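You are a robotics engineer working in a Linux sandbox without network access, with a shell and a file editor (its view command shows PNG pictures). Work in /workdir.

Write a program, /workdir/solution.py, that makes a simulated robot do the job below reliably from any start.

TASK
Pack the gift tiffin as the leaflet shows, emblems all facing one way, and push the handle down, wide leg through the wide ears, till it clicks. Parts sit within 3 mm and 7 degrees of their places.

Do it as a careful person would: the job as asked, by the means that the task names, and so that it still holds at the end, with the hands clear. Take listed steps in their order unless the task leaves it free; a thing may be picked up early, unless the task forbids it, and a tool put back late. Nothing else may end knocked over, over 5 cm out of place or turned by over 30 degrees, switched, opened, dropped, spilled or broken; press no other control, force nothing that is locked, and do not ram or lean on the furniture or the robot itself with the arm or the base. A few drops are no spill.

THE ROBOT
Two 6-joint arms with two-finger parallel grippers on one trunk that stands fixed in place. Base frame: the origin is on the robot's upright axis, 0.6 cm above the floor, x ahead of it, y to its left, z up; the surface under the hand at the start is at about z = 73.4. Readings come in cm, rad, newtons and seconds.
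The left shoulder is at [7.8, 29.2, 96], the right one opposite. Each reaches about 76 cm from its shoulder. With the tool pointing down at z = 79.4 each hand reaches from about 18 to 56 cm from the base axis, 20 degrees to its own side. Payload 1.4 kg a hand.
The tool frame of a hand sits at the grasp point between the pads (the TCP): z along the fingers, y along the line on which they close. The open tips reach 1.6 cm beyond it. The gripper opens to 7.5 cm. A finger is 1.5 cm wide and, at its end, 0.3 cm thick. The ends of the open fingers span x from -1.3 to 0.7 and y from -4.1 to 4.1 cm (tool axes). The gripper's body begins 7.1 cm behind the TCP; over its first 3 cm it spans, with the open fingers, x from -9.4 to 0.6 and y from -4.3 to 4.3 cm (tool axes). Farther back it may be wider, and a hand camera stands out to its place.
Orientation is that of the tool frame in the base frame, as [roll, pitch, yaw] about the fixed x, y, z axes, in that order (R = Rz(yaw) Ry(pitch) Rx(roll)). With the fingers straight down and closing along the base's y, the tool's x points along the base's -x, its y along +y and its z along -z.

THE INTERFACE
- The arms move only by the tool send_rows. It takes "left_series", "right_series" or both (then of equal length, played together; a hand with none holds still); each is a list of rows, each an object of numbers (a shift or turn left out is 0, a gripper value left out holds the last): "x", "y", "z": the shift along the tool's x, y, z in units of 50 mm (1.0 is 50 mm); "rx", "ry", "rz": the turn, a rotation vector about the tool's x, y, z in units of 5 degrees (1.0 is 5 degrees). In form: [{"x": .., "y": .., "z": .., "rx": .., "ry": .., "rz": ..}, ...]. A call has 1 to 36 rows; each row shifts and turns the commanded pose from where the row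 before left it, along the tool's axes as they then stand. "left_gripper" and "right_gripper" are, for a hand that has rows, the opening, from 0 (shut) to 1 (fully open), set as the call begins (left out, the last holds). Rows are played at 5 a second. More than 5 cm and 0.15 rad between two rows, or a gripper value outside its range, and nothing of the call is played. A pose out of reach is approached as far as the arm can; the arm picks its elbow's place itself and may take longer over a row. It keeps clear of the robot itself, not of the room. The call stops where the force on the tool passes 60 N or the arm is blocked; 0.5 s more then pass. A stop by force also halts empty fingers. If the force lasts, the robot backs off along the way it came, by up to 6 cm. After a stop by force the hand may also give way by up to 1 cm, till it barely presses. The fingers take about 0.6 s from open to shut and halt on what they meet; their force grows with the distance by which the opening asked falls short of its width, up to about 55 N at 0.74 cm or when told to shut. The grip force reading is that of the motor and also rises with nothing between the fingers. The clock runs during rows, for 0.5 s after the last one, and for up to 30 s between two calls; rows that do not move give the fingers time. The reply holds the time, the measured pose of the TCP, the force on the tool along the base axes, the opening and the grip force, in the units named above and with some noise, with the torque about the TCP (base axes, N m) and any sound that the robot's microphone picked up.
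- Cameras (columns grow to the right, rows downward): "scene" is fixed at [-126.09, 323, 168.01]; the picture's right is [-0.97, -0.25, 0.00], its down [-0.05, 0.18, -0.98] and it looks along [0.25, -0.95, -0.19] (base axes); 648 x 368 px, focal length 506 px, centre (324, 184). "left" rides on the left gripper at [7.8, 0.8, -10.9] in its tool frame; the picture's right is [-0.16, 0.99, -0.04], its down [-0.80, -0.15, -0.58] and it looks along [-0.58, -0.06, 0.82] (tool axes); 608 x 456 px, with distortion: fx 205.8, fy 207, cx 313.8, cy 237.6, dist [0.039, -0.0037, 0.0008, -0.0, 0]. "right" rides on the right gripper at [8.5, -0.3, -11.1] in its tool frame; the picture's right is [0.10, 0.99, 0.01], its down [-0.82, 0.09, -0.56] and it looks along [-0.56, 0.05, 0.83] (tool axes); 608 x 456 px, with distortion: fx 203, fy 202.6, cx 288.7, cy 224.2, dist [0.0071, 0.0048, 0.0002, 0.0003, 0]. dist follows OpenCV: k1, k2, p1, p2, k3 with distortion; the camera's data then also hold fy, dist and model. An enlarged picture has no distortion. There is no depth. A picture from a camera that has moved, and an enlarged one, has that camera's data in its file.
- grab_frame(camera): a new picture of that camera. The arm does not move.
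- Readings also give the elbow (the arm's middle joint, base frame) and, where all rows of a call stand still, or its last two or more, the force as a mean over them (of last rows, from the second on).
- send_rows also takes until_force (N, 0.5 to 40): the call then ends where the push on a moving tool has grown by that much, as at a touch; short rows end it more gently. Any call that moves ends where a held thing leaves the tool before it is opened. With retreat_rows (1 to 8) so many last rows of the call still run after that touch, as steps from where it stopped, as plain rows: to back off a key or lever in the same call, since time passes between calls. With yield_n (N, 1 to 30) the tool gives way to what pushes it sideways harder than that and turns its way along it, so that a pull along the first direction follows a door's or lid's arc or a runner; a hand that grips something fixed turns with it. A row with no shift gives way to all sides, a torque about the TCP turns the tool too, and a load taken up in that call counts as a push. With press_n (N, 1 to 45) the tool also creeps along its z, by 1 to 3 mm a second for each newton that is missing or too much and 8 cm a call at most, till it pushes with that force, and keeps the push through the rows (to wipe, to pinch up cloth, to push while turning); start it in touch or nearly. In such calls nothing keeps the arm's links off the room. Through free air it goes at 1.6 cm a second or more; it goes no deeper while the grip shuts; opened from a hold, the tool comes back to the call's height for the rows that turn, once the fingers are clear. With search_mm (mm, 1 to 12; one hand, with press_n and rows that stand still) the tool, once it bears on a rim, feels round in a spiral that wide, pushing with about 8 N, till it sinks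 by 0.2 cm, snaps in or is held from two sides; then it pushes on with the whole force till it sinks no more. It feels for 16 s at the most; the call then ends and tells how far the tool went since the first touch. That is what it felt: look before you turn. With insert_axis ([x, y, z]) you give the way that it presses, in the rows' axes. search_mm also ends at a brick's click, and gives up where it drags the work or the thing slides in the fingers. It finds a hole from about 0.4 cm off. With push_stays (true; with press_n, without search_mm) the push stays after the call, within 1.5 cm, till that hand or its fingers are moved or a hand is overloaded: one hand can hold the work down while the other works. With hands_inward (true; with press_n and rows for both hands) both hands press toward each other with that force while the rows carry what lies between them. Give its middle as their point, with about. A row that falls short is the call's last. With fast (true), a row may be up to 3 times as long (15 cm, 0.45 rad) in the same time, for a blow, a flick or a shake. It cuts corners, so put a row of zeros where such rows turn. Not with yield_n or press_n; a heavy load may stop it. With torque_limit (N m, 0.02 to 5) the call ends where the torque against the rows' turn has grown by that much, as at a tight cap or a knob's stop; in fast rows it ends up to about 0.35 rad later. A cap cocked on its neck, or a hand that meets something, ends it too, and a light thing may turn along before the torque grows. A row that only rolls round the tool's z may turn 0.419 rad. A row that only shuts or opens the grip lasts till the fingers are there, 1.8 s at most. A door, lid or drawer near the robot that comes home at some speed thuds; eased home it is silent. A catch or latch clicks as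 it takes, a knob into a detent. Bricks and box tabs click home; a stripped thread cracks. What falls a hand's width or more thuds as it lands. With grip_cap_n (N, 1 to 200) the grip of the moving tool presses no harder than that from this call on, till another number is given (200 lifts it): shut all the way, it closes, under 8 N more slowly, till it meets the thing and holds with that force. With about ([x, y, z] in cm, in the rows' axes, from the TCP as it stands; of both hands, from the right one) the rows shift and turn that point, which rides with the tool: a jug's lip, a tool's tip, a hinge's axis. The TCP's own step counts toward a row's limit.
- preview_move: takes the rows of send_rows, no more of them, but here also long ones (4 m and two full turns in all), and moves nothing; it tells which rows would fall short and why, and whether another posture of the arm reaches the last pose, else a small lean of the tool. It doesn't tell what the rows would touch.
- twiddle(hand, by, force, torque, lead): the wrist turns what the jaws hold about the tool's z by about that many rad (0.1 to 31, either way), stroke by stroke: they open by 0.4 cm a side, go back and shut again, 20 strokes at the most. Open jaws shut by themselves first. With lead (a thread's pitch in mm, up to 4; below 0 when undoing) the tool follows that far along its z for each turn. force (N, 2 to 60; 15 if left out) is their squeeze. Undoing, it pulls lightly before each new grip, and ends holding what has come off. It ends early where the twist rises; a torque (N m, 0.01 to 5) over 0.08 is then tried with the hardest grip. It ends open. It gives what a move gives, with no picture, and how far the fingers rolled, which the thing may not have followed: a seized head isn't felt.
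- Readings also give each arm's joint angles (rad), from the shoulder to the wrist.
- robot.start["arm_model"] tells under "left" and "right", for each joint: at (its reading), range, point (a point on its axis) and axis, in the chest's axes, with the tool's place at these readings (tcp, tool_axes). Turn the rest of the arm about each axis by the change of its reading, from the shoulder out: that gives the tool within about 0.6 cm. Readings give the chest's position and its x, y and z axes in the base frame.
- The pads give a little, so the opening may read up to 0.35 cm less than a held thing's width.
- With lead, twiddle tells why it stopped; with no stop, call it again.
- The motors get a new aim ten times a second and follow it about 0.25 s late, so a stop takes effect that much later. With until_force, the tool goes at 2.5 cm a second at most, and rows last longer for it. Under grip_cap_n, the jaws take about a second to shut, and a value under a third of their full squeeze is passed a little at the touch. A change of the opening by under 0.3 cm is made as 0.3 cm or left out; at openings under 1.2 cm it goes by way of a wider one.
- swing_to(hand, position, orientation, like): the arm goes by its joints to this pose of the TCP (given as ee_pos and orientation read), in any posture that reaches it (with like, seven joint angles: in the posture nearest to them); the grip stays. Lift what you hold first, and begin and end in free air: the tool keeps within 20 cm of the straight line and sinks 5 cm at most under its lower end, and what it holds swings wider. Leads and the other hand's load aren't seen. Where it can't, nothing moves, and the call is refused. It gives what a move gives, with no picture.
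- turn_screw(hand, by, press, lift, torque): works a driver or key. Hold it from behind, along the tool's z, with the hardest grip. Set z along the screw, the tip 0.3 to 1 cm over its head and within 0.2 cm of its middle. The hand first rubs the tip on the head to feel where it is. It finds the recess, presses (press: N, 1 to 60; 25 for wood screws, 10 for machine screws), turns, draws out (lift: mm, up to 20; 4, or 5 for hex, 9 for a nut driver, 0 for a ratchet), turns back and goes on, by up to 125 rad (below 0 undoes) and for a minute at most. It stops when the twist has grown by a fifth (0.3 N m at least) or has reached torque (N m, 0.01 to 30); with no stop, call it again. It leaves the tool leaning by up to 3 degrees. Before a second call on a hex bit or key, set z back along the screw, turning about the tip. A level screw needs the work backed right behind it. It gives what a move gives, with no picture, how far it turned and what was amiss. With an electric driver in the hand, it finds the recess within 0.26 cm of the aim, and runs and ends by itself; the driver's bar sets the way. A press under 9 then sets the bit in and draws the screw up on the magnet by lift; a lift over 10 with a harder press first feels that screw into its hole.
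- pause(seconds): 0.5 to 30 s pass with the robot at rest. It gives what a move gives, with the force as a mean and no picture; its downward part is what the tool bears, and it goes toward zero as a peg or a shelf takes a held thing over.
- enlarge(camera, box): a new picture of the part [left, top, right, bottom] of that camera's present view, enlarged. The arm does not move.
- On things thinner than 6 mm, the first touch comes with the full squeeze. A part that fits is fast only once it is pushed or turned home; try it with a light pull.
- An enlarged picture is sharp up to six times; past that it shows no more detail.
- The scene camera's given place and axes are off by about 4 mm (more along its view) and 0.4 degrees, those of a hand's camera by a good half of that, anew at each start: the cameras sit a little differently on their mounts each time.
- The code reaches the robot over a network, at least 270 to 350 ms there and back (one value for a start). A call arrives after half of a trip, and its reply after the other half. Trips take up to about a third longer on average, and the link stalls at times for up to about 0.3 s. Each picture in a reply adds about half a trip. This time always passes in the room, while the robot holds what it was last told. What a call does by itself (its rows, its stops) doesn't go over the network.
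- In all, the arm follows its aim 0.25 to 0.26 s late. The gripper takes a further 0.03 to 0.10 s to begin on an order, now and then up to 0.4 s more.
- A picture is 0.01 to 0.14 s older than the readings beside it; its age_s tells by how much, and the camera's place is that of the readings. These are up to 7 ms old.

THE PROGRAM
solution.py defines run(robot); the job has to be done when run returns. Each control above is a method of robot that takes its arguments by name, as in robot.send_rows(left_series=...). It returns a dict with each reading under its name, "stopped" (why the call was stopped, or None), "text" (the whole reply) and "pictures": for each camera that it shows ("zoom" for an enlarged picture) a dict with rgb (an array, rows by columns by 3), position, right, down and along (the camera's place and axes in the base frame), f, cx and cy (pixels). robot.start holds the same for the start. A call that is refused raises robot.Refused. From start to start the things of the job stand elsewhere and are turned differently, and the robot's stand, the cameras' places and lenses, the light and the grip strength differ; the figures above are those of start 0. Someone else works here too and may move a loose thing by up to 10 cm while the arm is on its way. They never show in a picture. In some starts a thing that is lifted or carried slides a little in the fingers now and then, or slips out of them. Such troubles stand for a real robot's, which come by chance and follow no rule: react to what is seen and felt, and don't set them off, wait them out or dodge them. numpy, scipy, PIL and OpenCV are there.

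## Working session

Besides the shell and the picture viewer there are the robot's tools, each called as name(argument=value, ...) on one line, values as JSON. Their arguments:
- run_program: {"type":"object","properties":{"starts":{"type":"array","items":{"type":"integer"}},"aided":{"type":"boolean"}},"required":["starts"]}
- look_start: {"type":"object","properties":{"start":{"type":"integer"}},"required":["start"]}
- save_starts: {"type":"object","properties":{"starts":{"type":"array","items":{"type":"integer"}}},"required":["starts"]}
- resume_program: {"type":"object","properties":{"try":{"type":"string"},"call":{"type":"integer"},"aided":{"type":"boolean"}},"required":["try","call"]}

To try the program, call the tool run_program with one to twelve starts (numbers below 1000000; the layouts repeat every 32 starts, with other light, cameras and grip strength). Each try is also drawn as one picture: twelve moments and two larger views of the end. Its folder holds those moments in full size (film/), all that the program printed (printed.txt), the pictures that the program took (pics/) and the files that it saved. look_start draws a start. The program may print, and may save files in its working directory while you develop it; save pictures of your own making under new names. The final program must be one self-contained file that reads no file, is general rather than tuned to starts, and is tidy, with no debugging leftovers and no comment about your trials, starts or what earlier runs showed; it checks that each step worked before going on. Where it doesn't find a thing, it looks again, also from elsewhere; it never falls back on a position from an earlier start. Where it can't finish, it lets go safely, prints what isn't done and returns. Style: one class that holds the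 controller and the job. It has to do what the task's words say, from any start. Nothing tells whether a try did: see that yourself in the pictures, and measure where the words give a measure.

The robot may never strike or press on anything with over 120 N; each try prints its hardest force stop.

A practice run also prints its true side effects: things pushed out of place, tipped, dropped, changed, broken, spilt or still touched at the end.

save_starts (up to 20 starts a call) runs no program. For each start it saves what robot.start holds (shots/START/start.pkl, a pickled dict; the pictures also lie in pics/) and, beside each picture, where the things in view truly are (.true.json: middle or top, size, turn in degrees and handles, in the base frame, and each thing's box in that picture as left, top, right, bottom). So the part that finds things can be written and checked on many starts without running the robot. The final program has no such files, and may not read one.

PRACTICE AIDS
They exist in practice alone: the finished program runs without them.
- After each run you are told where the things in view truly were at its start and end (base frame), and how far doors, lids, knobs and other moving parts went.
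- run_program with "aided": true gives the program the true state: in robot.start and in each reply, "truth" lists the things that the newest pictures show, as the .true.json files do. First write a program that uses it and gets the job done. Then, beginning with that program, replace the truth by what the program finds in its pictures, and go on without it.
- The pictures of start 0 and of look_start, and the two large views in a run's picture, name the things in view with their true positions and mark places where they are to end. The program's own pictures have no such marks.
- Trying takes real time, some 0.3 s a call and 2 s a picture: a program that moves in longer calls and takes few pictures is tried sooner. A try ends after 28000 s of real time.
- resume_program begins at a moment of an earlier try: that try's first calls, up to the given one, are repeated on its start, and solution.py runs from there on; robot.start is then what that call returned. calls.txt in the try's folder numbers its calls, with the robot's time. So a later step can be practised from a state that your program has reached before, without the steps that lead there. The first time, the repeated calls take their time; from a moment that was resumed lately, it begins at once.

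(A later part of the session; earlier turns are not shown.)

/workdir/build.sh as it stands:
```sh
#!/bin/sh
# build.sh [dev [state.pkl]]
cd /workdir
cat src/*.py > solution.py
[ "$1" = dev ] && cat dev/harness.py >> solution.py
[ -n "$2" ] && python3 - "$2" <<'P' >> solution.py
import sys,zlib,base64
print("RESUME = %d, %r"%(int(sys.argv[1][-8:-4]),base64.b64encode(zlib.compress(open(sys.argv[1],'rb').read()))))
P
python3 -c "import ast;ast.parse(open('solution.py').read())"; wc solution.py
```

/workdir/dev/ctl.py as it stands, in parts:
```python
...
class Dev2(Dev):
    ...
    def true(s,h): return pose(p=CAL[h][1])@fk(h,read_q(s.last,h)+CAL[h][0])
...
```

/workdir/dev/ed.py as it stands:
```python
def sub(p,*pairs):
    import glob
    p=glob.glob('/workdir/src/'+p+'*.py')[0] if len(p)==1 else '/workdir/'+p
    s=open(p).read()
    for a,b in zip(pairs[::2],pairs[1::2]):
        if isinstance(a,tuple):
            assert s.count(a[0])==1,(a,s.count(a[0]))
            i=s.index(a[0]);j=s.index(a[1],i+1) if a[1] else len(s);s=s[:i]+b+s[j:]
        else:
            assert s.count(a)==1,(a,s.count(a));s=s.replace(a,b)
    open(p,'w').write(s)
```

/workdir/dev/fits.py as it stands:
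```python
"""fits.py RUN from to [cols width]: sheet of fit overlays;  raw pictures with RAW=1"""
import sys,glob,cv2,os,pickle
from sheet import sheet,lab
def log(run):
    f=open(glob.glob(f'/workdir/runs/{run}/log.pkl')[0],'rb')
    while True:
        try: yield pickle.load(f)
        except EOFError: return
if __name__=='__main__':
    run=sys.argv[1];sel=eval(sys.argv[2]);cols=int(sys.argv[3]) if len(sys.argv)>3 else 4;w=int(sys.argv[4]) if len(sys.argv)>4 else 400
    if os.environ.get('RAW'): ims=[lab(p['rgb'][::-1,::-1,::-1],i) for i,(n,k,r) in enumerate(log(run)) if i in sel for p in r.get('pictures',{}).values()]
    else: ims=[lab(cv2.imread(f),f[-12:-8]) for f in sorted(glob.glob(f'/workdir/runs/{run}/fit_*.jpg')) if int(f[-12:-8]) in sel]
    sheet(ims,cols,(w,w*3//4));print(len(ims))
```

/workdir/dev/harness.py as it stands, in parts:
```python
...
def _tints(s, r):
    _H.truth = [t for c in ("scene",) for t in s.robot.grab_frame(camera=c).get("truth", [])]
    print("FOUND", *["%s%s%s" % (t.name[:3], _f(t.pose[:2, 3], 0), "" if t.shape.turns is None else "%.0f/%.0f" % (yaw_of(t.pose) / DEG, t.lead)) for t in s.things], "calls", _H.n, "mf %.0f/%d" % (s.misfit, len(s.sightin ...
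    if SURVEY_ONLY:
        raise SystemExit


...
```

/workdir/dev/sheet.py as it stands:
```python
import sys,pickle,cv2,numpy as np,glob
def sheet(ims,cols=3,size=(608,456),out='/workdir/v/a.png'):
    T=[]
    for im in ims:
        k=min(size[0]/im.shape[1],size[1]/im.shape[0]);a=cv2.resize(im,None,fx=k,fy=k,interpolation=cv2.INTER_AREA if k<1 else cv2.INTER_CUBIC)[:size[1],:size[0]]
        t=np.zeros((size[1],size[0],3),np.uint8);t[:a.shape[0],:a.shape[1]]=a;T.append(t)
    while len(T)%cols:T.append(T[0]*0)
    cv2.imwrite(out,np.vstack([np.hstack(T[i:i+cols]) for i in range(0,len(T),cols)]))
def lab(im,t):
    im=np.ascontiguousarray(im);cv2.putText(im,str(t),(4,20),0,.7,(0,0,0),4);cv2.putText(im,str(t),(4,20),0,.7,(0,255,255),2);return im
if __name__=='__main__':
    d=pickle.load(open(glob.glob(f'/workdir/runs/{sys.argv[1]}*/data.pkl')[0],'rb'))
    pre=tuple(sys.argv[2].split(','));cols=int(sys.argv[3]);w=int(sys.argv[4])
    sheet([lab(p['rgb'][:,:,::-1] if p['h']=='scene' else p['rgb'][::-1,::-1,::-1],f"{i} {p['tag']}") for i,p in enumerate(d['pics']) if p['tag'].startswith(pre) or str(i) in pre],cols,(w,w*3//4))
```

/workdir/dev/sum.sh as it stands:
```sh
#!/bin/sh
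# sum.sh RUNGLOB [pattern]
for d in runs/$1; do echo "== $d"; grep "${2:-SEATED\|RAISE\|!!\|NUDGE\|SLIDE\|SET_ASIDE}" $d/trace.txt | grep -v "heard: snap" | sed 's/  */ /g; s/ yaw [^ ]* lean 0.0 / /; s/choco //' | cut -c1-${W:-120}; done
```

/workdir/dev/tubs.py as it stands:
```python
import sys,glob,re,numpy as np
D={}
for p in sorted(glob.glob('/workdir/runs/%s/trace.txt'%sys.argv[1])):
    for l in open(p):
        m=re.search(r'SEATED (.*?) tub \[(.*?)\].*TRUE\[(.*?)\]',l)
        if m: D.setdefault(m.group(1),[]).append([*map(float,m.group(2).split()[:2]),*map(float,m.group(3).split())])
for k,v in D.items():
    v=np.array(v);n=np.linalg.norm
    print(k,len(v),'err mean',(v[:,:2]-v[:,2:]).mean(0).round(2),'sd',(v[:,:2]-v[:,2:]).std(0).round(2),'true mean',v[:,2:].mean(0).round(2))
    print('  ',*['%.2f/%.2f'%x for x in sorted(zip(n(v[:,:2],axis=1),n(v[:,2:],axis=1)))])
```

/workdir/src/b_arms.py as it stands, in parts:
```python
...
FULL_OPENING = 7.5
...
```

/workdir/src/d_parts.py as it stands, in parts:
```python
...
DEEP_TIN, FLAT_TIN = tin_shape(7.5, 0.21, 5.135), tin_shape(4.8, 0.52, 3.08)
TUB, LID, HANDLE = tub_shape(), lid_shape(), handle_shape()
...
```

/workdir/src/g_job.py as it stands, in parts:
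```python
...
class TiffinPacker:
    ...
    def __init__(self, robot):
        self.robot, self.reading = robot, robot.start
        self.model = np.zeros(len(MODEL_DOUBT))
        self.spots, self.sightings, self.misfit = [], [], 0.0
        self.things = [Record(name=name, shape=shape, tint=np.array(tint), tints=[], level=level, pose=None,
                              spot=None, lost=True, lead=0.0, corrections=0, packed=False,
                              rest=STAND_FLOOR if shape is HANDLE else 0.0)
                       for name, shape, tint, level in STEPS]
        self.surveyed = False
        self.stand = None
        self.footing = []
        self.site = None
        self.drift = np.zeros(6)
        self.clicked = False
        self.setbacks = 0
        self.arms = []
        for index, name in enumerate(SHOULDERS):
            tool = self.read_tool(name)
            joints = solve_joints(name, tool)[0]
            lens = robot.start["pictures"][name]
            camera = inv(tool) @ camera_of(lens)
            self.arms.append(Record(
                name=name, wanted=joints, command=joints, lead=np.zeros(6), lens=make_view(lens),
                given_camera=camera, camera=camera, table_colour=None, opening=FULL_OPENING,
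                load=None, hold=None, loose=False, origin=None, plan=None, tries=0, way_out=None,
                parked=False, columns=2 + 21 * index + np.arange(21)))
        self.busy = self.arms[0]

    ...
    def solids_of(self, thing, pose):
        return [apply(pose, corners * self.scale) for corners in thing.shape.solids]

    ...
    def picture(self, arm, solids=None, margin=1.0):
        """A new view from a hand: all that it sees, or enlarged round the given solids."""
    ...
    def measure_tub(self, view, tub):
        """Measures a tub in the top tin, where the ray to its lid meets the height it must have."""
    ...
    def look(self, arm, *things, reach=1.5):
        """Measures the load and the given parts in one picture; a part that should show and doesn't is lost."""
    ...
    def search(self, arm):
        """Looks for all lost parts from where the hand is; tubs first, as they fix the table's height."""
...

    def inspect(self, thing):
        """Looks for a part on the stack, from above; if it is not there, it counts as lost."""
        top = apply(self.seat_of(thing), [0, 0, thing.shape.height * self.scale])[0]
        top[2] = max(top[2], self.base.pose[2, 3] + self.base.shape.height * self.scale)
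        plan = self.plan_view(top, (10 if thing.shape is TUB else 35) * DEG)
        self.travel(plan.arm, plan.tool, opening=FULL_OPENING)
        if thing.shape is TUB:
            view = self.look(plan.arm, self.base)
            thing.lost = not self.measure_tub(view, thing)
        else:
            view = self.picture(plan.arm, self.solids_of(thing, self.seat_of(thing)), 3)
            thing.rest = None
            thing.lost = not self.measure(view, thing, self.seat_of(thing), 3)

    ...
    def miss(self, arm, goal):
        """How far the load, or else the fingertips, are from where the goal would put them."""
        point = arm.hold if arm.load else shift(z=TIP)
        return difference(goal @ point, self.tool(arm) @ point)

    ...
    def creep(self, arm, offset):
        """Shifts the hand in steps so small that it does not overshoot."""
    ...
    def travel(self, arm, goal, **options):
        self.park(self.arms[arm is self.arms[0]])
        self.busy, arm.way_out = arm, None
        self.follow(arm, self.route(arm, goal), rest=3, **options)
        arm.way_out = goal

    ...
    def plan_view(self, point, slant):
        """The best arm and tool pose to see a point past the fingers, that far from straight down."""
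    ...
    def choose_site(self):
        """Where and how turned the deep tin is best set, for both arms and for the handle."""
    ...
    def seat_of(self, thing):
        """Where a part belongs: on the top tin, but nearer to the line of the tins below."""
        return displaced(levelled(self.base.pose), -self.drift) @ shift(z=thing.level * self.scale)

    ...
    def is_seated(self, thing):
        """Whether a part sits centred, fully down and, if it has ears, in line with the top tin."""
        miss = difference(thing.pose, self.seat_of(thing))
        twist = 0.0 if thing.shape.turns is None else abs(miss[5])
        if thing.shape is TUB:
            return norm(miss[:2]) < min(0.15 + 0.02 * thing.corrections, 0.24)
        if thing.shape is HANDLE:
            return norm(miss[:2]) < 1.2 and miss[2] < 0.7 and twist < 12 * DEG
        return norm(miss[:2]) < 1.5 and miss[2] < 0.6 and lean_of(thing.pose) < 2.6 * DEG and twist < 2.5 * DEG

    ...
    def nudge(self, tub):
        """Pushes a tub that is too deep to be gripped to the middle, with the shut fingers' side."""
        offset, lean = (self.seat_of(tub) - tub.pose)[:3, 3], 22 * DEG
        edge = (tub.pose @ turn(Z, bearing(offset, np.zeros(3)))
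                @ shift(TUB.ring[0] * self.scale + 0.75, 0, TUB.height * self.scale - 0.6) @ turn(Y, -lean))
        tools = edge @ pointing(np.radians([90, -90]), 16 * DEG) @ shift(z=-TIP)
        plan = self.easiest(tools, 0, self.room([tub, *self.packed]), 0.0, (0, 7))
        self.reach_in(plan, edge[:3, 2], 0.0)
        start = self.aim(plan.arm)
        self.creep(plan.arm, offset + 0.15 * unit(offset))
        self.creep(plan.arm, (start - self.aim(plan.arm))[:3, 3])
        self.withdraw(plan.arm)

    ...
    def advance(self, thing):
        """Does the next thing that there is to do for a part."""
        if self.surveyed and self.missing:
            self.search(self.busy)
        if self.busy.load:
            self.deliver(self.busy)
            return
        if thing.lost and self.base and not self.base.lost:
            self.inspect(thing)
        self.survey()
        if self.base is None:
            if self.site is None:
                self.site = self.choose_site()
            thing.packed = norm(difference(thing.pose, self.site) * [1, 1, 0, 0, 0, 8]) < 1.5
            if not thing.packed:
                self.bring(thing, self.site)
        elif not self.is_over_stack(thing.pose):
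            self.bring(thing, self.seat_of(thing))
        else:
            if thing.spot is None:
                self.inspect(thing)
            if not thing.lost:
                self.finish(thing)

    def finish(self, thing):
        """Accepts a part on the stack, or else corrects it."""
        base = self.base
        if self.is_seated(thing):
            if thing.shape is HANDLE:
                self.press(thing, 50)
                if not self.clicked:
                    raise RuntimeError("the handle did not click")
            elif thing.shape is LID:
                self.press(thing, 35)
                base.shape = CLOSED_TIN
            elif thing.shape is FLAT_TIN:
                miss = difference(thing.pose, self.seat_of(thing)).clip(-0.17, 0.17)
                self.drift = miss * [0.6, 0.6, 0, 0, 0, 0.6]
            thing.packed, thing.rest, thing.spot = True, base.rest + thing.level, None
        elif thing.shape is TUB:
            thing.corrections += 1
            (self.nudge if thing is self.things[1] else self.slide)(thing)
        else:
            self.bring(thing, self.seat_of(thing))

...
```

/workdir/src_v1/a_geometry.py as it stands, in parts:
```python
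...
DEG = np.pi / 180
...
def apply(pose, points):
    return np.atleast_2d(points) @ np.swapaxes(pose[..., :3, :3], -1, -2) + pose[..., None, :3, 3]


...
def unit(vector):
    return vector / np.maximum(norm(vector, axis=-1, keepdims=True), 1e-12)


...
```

```bash
cd /workdir/dev && cat > stages.py <<'E'
import sys,glob,re,os,numpy as np
from fits import log
np.set_printoptions(precision=2,suppress=True,linewidth=200)
ST=['SEATED yellow','SEATED cheese','SEATED red','SEATED jam','SEATED lid','THREAD','SEATED handle']
D={}
for d in sorted(sum([glob.glob('/workdir/runs/'+a) for a in sys.argv[1:]],[])):
    run=os.path.basename(d);L=open(d+'/trace.txt').read().split('\n')
    T={}
    for n,(name,k,r) in enumerate(log(run)):
        t=r.get('truth') or []
        if isinstance(t,dict): t=t['things']
        if r.get('pictures'): T[n]={w:np.array(x['centre']) for x in t for w in ('deep','yellow','red','lid','jam','cheese') if w in x['name']}
    for s in ST:
        c=[int(l.split()[0]) for l in L if ' '+s in l]
        if not c: continue
        n=min(k for k in T if k>=c[-1]) 
        t=T[n]
        for a,b in (('yellow','deep'),('red','yellow'),('lid','red'),('lid','deep')):
            if a in t and b in t and np.hypot(*(t[a]-t[b])[:2])<2: D.setdefault((a,b,ST.index(s)),[]).append((t[a]-t[b])[:2])
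for k,v in sorted(D.items()):
    v=np.array(v);print('%-7s-%-7s %-14s n%2d'%(k[0],k[1],ST[k[2]],len(v)),'mean',v.mean(0),'sd',v.std(0),'max %.2f'%np.hypot(*v.T).max())
E
python3 stages.py "035*" "031*"; cd ..; python3 dev/tubs.py "035*"; dev/sum.sh "035*" "RAISE\|!!\|NUDGE\|SLIDE\|SET_ASIDE" | cut -c1-100 | tr '\n' ' '
```

```text
lid    -deep    SEATED lid     n20 mean [-0.15 -0.08] sd [0.09 0.1 ] max 0.42
lid    -deep    THREAD         n20 mean [-0.12 -0.07] sd [0.1  0.09] max 0.32
lid    -deep    SEATED handle  n20 mean [-0.11 -0.04] sd [0.11 0.11] max 0.32
lid    -red     SEATED lid     n20 mean [-0.06 -0.01] sd [0.05 0.08] max 0.14
lid    -red     THREAD         n20 mean [-0.03  0.01] sd [0.05 0.07] max 0.14
lid    -red     SEATED handle  n20 mean [-0.02 -0.  ] sd [0.05 0.06] max 0.14
red    -yellow  SEATED red     n20 mean [-0.03 -0.01] sd [0.07 0.06] max 0.14
red    -yellow  SEATED jam     n20 mean [-0.03 -0.01] sd [0.07 0.06] max 0.20
red    -yellow  SEATED lid     n20 mean [-0.04 -0.01] sd [0.07 0.07] max 0.20
red    -yellow  THREAD         n20 mean [-0.04 -0.04] sd [0.07 0.08] max 0.22
red    -yellow  SEATED handle  n20 mean [-0.05 -0.  ] sd [0.07 0.07] max 0.20
yellow -deep    SEATED yellow  n20 mean [-0.05 -0.05] sd [0.07 0.07] max 0.20
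yellow -deep    SEATED cheese  n20 mean [-0.05 -0.05] sd [0.07 0.07] max 0.20
yellow -deep    SEATED red     n20 mean [-0.05 -0.06] sd [0.06 0.06] max 0.20
yellow -deep    SEATED jam     n20 mean [-0.05 -0.06] sd [0.06 0.06] max 0.20
yellow -deep    SEATED lid     n20 mean [-0.05 -0.06] sd [0.06 0.06] max 0.20
yellow -deep    THREAD         n20 mean [-0.04 -0.05] sd [0.06 0.06] max 0.14
yellow -deep    SEATED handle  n20 mean [-0.04 -0.03] sd [0.07 0.06] max 0.14
first choco 17 err mean [-0.01 -0.03] sd [0.04 0.04] true mean [0.03 0.01]
   0.05/0.00 0.05/0.10 0.05/0.00 0.05/0.00 0.05/0.10 0.06/0.00 0.06/0.10 0.07/0.10 0.07/0.10 0.08/0.10 0.15/0.10 0.17/0.14 0.17/0.14 0.17/0.20 0.19/0.22 0.19/0.10 0.23/0.28
second choco 15 err mean [ 0.02 -0.  ] sd [0.04 0.04] true mean [ 0.02 -0.01]
   0.01/0.00 0.03/0.00 0.03/0.10 0.06/0.00 0.06/0.00 0.07/0.00 0.08/0.10 0.08/0.10 0.09/0.10 0.11/0.10 0.12/0.20 0.15/0.14 0.16/0.14 0.16/0.10 0.18/0.14
cheese 14 err mean [ 0.02 -0.06] sd [0.06 0.08] true mean [0.   0.04]
   0.01/0.00 0.01/0.10 0.03/0.10 0.03/0.14 0.04/0.10 0.04/0.14 0.04/0.00 0.05/0.00 0.05/0.14 0.07/0.14 0.07/0.10 0.07/0.22 0.15/0.10 0.19/0.20
jam 14 err mean [-0.01  0.01] sd [0.05 0.05] true mean [-0.04 -0.03]
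   0.03/0.00 0.03/0.14 0.05/0.00 0.06/0.10 0.06/0.10 0.06/0.00 0.06/0.10 0.07/0.14 0.08/0.10 0.08/0.10 0.09/0.00 0.14/0.10 0.15/0.10 0.66/0.71
== runs/035_start32 == runs/035_start33  155 328 RAISE in look the yellow tin is not where it was   173 371 RAISE in measure_load the yellow tin is not as it was in the fingers   175 374 SET_ASIDE == runs/035_start34  67 147 NUDGE  120 258 SLIDE  204 434 SLIDE == runs/035_start35  83 183 NUDGE  108 239 NUDGE == runs/035_start36  68 153 !! stopped in row 7 (left hand): the held thing left the tool; the commanded pose is now the  68 153 RAISE in send the left hand stopped: stopped in row 7 (left hand): the held thing left the t  139 278 SLIDE  269 552 SLIDE == runs/035_start37 == runs/035_start38  104 239 RAISE in look the second tub is not where it was   228 482 SLIDE == runs/035_start39  265 588 SLIDE == runs/035_start40  148 333 NUDGE  176 396 NUDGE == runs/035_start41  135 323 RAISE in look the second tub is not where it was  == runs/035_start42  148 314 SLIDE  166 357 RAISE in look the yellow tin is not where it was  == runs/035_start43 
```

```bash
cd /workdir/dev && cat > tins.py <<'E'
import sys,glob,re,os,numpy as np
from fits import log
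D={}
for d in sorted(sum([glob.glob('/workdir/runs/'+a) for a in sys.argv[1:]],[])):
    cams={n:np.array(r['pictures']['zoom']['along']) for n,(name,k,r) in enumerate(log(os.path.basename(d))) if 'zoom' in r.get('pictures',{})}
    for l in open(d+'/trace.txt'):
        m=re.search(r'^ *(\d+).* SEATED (yellow tin|red tin|lid) \[(.*?)\].*TRUE\[(.*?)\]',l)
        if m:
            u=cams[int(m.group(1))][:2];u=u/np.linalg.norm(u);R=np.array([u,[-u[1],u[0]]])
            D.setdefault(m.group(2),[]).append([*R@np.array(m.group(3).split()[:2],float),*R@np.array(m.group(4).split(),float)])
for k,v in D.items():
    v=np.array(v)
    print(k,len(v),'meas',v[:,:2].mean(0).round(2),v[:,:2].std(0).round(2),'true',v[:,2:].mean(0).round(2),v[:,2:].std(0).round(2),'corr',[np.corrcoef(v[:,i],v[:,i+2])[0,1].round(2) for i in (0,1)])
E
python3 tins.py "035*" "031*"; cd ..; grep "SEATED\|NUDGE\|SLIDE" runs/035_start3[569]/trace.txt runs/035_start40/trace.txt -h | grep -i "first\|jam\|nudge" | cut -c1-110;  awk '$1>=64 && $1<=84' runs/035_start36/trace.txt | grep -v "  \. " | cut -c1-150
```

```text
yellow tin 20 meas [ 0.02 -0.  ] [0.09 0.08] true [ 0.   -0.06] [0.07 0.07] corr [np.float64(0.82), np.float64(0.44)]
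red tin 20 meas [0.03 0.03] [0.15 0.06] true [-0.01 -0.01] [0.06 0.07] corr [np.float64(0.36), np.float64(0.47)]
lid 20 meas [-0.04 -0.01] [0.08 0.07] true [-0.05 -0.03] [0.05 0.07] corr [np.float64(0.38), np.float64(-0.12)]
  83  183  UNSEATED first choco tub [0.01 -0.19 0.00] yaw 7.8 lean 0.0 TRUE[0.0 -0.1] dz0.1 y-95 t0
  83  183  NUDGE
 108  239  UNSEATED first choco tub [0.08 0.17 0.00] yaw 7.8 lean 0.0 TRUE[0.1 0.2] dz0.1 y-95 t0
 108  239  NUDGE
 129  285  SEATED first choco tub [-0.01 0.05 0.00] yaw 7.9 lean 0.0 TRUE[0.0 0.1] dz0.1 y-95 t0
 299  648  SEATED jam tub [-0.04 -0.07 0.00] yaw 9.6 lean 0.0 TRUE[0.0 -0.1] dz-0.0 y127 t0
 109  224  SEATED first choco tub [0.15 -0.00 0.00] yaw 24.4 lean 0.0 TRUE[0.1 0.0] dz0.1 y133 t0
 269  552  UNSEATED jam tub [-0.66 0.04 0.00] yaw 24.2 lean 0.0 TRUE[-0.7 0.1] dz-0.0 y-117 t0
 287  590  SEATED jam tub [-0.06 -0.02 0.00] yaw 24.2 lean 0.0 TRUE[-0.1 0.0] dz-0.0 y-117 t0
 107  246  SEATED first choco tub [-0.04 -0.04 0.00] yaw 65.3 lean 0.0 TRUE[0.0 0.0] dz0.0 y69 t0
 265  588  UNSEATED jam tub [-0.02 -0.15 0.00] yaw 64.9 lean 0.0 TRUE[0.0 -0.1] dz0.0 y-48 t0
 286  632  SEATED jam tub [-0.13 -0.04 0.00] yaw 64.8 lean 0.0 TRUE[-0.1 0.0] dz0.0 y-48 t0
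 148  333  UNSEATED first choco tub [0.11 -0.13 0.00] yaw 143.4 lean 0.0 TRUE[0.1 -0.1] dz0.1 y177 t0
 148  333  NUDGE
 176  396  UNSEATED first choco tub [-0.17 0.15 0.00] yaw 143.5 lean 0.0 TRUE[-0.2 0.2] dz0.1 y176 t0
 176  396  NUDGE
 198  448  SEATED first choco tub [0.17 -0.04 0.00] yaw 143.5 lean 0.0 TRUE[0.2 0.0] dz0.1 y175 t0
 361  776  SEATED jam tub [0.03 0.05 0.00] yaw 143.7 lean 0.0 TRUE[0.1 0.0] dz0.1 y176 t0
  65  146   settled in 1 [-0.02 0.06 -0.08 -0.57 -0.06 -0.02] F [-0 0 4]
  68  153   !! stopped in row 7 (left hand): the held thing left the tool; the commanded pose is now the measured one
  68  153   RAISE in send the left hand stopped: stopped in row 7 (left hand): the held thing left the tool; the commanded pose is now the measured on
  68  153  RECOVER
  70  156  SEARCH
  72  156   see l first choco tub sup 0.98 sh 1.00 #10 [50.03 18.76 74.86] y0.2 l0.0 mf 52/27 s0.959 t74.81 ERR[-0.27 0.76 -0.06]
  72  156  PICK first choco tub left cost 1.8 tilt 14 to [36.00 36.07 75.19] y-24.2 l0.0
  73  161   went l [49.6 18.9 84.7] q [-0.25 0.70 -0.18 0.78 -0.04 -0.04] miss [-0.2 0.1 -0.2 0.4 0.4 0.6]
  74  161   see l first choco tub sup 0.98 sh 1.00 #10 [49.93 18.87 74.82] y0.1 l0.1 mf 54/28 s0.958 t74.82 ERR[-0.37 0.86 -0.09]
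  76  164   see l first choco tub sup 0.99 sh 1.00 #10 [49.94 18.81 74.82] y0.1 l0.0 mf 54/29 s0.959 t74.82 ERR[-0.36 0.81 -0.10]
  77  166   settled in 1 [0.09 -0.09 0.04 -0.19 -0.39 0.06] F [-1 0 3]
  81  173   settled in 3 [0.15 -0.02 0.14 -0.26 -0.71 0.06] F [-3 1 1]
```

```bash
cd /workdir/dev && cat > nudges.py <<'E'
import sys,glob,re,numpy as np
for d in sorted(sum([glob.glob('/workdir/runs/'+a) for a in sys.argv[1:]],[])):
    try: v=[np.array(m.split()[:2],float) for m in re.findall(r'SEATED first choco tub \[(.*?)\]',open(d+'/trace.txt').read())]
    except: continue
    o=['%.2f>(%.2f %.2f)'%(np.hypot(*a),-(b@a)/np.hypot(*a),(a[0]*b[1]-a[1]*b[0])/np.hypot(*a)) for a,b in zip(v,v[1:])]
    if o: print(d[-12:],*o)
E
python3 nudges.py "0[123]*"; awk '$1>=148 && $1<=176' ../runs/035_start40/trace.txt | cut -c1-130
```

```text
s/021_start0 0.25>(0.45 -0.28) 0.53>(0.08 0.11)
/021_start11 0.34>(-0.15 -0.03)
/021_start27 0.24>(0.33 0.15) 0.37>(0.52 -0.02) 0.52>(0.38 -0.04) 0.39>(0.14 0.06)
s/022_start3 0.32>(0.01 0.01)
/024_start14 0.23>(0.29 -0.08) 0.30>(0.06 0.04)
/024_start16 0.32>(-0.17 0.00)
/024_start23 0.37>(0.24 -0.06) 0.24>(0.12 -0.03)
/031_start31 0.30>(-0.13 -0.02)
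/035_start34 0.17>(0.08 -0.01)
/035_start35 0.19>(0.17 0.09) 0.19>(-0.04 0.03)
/035_start40 0.17>(0.22 -0.03) 0.23>(0.15 -0.08)
 148  333   see l deep tin sup 0.88 sh 1.00 lead 0 #11 [41.38 14.69 74.24] y-143.4 l0.0 mf 86/34 s0.988 t74.21 ERR[-1.12 0.49 0.14
 148  333  UNSEATED first choco tub [0.11 -0.13 0.00] yaw 143.4 lean 0.0 TRUE[0.1 -0.1] dz0.1 y177 t0
 148  333  NUDGE
 149  346   went l [41.3 14.1 85.1] q [-0.33 0.26 0.56 0.24 0.01 -1.15] miss [-0.0 -0.1 0.0 -0.8 -0.6 0.2]
 150  346   see l deep tin sup 0.86 sh 0.90 lead 0 #11 [41.41 14.71 74.11] y-143.3 l0.1 mf 90/35 s0.989 t74.18 ERR[-1.08 0.52 0.02
 151  350      . [0.03 -0.13 -0.07 -0.33 -0.45 0.20] z81.7 F [-5 2 2] w0.00
 152  352      . [0.03 0.06 -0.05 -0.29 -0.40 0.32] z81.7 F [-5 2 2] w0.00
 152  352   settled in 2 [0.03 0.06 -0.05 -0.29 -0.40 0.32] F [-5 2 2]
 153  352   see l deep tin sup 0.87 sh 0.81 lead 0 #11 [41.38 14.62 74.03] y-143.4 l0.2 mf 96/36 s0.990 t74.14 ERR[-1.11 0.43 -0.0
 154  355      . [-0.00 0.20 -0.04 -0.07 -0.43 0.14] z79.7 F [-1 2 2] w0.00
 155  357      . [-0.03 0.07 -0.00 -0.03 -0.39 0.04] z79.7 F [2 -1 1] w0.00
 155  357   settled in 2 [-0.03 0.07 -0.00 -0.03 -0.39 0.04] F [2 -1 1]
 156  358      . [0.06 -0.02 -0.00 0.04 -0.30 0.17] z78.9 F [-1 2 3] w0.00
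 157  360      . [0.06 0.01 -0.09 0.18 -0.12 0.16] z78.4 F [-4 2 3] w0.00
 157  360   settled in 1 [0.06 0.01 -0.09 0.18 -0.12 0.16] F [-4 2 3]
 158  362      . [-0.03 0.04 -0.06 0.19 -0.09 0.05] z78.3 F [-0 1 3] w0.00
 159  363      . [-0.13 0.05 -0.05 0.29 0.19 -0.01] z78.3 F [3 -1 1] w0.00
 160  365      . [-0.18 0.11 -0.05 0.29 0.19 -0.01] z78.3 F [2 0 2] w0.00
 161  366      . [-0.28 0.16 -0.05 0.54 0.57 -0.09] z78.3 F [6 -3 -1] w0.00
 162  368      . [-0.33 0.09 -0.00 0.61 0.84 -0.16] z78.3 F [4 -1 0] w0.00
 163  369      . [-0.15 0.06 -0.04 0.71 1.16 -0.21] z78.3 F [4 -3 0] w0.00
 164  371      . [-0.17 0.05 -0.04 0.87 1.35 -0.17] z78.3 F [5 -1 0] w0.00
 165  372      . [-0.09 0.08 -0.03 0.88 1.38 -0.17] z78.3 F [5 -2 -1] w0.00
 166  374      . [-0.05 -0.03 -0.01 1.01 1.38 -0.34] z78.3 F [3 -2 -1] w0.00
 167  375      . [0.00 -0.08 -0.01 0.98 1.37 -0.41] z78.3 F [4 -2 -0] w0.00
 168  376      . [0.12 -0.00 0.03 0.99 1.36 -0.18] z78.3 F [-2 1 0] w0.00
 169  378      . [0.18 -0.06 0.04 0.99 1.36 -0.18] z78.3 F [-1 1 1] w0.00
 170  379      . [0.26 -0.12 0.08 0.78 1.03 -0.14] z78.3 F [-5 2 3] w0.00
 171  381      . [0.24 -0.09 0.08 0.55 0.78 -0.15] z78.3 F [-6 2 2] w0.00
 172  382      . [0.23 -0.08 0.07 0.56 0.80 -0.15] z78.3 F [-5 2 3] w0.00
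 173  384      . [0.01 -0.02 -0.04 0.53 0.86 -0.15] z78.3 F [-4 3 1] w0.00
 174  387      . [-0.05 -0.32 0.52 -0.13 0.29 -1.05] z84.8 F [2 -1 -4] w0.00
 174  387  INSPECT
 175  396   went l [41.2 11.7 89.5] q [-0.58 0.69 -0.32 1.22 0.02 0.78] miss [-0.1 -0.1 0.3 0.4 0.5 -0.9]
 176  396   see l deep tin sup 0.87 sh 1.00 lead 0 #12 [41.44 14.73 74.16] y-143.5 l0.0 mf 96/37 s0.991 t74.13 ERR[-1.05 0.53 0.08
 176  396  UNSEATED first choco tub [-0.17 0.15 0.00] yaw 143.5 lean 0.0 TRUE[-0.2 0.2] dz0.1 y176 t0
 176  396  NUDGE
```

```bash
cd /workdir && python3 - <<'E'
import json,glob
for s in (0,1,2):
    T={}
    for f in glob.glob(f'shots/{s}/pics/*.true.json'):
        d=json.load(open(f)); d=d['things'] if isinstance(d,dict) else d
        for t in d: T[t['name'][:6]+str(round(t['centre'][0]))]=(t['centre'],t.get('yaw'))
    print(s,T)
E
ls runs | sed 's/_start/ /' | awk '{a[$1]=a[$1]" "$2} END{for(k in a) if (k>=21) print k":"a[k]}' | sort
```

```text
0 {'deep t45': ([44.9, 11.5, 77.2], -83.0), 'choco 45': ([45.3, -6.3, 75.0], -150.0), 'choco 49': ([48.6, -25.1, 75.0], -126.0), 'yellow53': ([52.6, 61.6, 75.8], 147.0), 'cheese62': ([62.3, 20.3, 75.0], -90.0), 'red ti37': ([37.1, 44.8, 75.8], 34.0), 'jam co38': ([38.2, 28.2, 75.0], -88.0), 'tiffin53': ([53.4, 41.3, 74.9], -103.0), 'tiffin66': ([66.5, -5.1, 82.6], -94.0)}
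1 {'deep t35': ([34.6, 22.3, 78.5], -25.0), 'choco 34': ([34.0, -2.8, 76.4], 168.0), 'choco 51': ([51.0, 12.1, 76.4], -50.0), 'yellow32': ([31.9, 37.9, 77.2], -46.0), 'cheese40': ([40.1, -18.3, 76.4], 124.0), 'red ti29': ([29.4, 52.6, 77.2], -118.0), 'jam co61': ([60.7, -2.0, 76.4], -87.0), 'tiffin44': ([44.4, 50.8, 76.3], 76.0), 'tiffin50': ([50.4, -6.5, 83.9], -82.0), 'handle51': ([50.7, -6.5, 76.8], -82.0)}
2 {'deep t29': ([29.3, 27.6, 77.3], -121.0), 'choco 40': ([39.6, -18.9, 75.1], -100.0), 'choco 56': ([56.3, 28.9, 75.1], -154.0), 'yellow27': ([26.6, 45.5, 76.0], 82.0), 'cheese41': ([41.3, -4.5, 75.1], 63.0), 'red ti28': ([27.9, 70.4, 76.0], -94.0), 'jam co40': ([40.0, 14.0, 75.1], 64.0), 'tiffin42': ([42.3, 45.1, 75.1], 115.0), 'tiffin56': ([56.0, 12.4, 82.7], -84.0), 'handle56': ([56.3, 12.4, 75.6], -84.0)}
```

```bash
cd /workdir/dev && python3 - <<'E'
from ed import sub
sub('g',
'''        plan = self.plan_view(top, (10 if thing.shape is TUB else 35) * DEG)
        self.travel(plan.arm, plan.tool, opening=FULL_OPENING)
        if thing.shape is TUB:
            view = self.look(plan.arm, self.base)
            thing.lost = not self.measure_tub(view, thing)
        else:
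            view = self.picture(plan.arm, self.solids_of(thing, self.seat_of(thing)), 3)
''',
'''        if thing.shape is TUB:
            view = self.look(self.face(top, 10 * DEG), self.base)
            thing.lost = not self.measure_tub(view, thing)
        else:
            view = self.picture(self.face(top, 35 * DEG), self.solids_of(thing, self.seat_of(thing)), 3)
''',
'''    def inspect(self, thing):''',
'''    def face(self, point, slant):
        """Brings a hand's camera close to a point; gives the arm."""
        plan = self.plan_view(point, slant)
        self.travel(plan.arm, plan.tool, opening=FULL_OPENING)
        return plan.arm

    def inspect(self, thing):''',
'''            if self.site is None:
                self.site = self.choose_site()
''',
'''            if self.site is None:
                if thing.lead < 25:
                    self.look(self.face(apply(thing.pose, DEEP_TIN.middle)[0], 30 * DEG), thing, reach=2.5)
                self.site = self.choose_site()
''',
'''        self.creep(plan.arm, offset + 0.15 * unit(offset))
''',
'''        self.nudge_slack += np.clip(0.6 * offset @ self.nudge_way, -0.15, 0.15)
        self.nudge_way = unit(offset)
        self.creep(plan.arm, offset + self.nudge_slack * self.nudge_way)
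''',
'''        self.clicked = False
        self.setbacks = 0
''',
'''        self.nudge_way, self.nudge_slack = np.zeros(3), 0.04
        self.clicked = False
        self.setbacks = 0
''',
'''            return norm(miss[:2]) < min(0.15 + 0.02 * thing.corrections, 0.24)
''',
'''            return norm(miss[:2]) < min((0.19 if thing is self.things[1] else 0.15) + 0.02 * thing.corrections, 0.24)
''',
'[0.6, 0.6, 0, 0, 0, 0.6]','[0.5, 0.5, 0, 0, 0, 0.6]')
E
cd /workdir; sed -i 's/^    print("FOUND"/    _say("FOUND"/' dev/harness.py; ./build.sh dev
```

```text
 1942 11766 99459 solution.py
```

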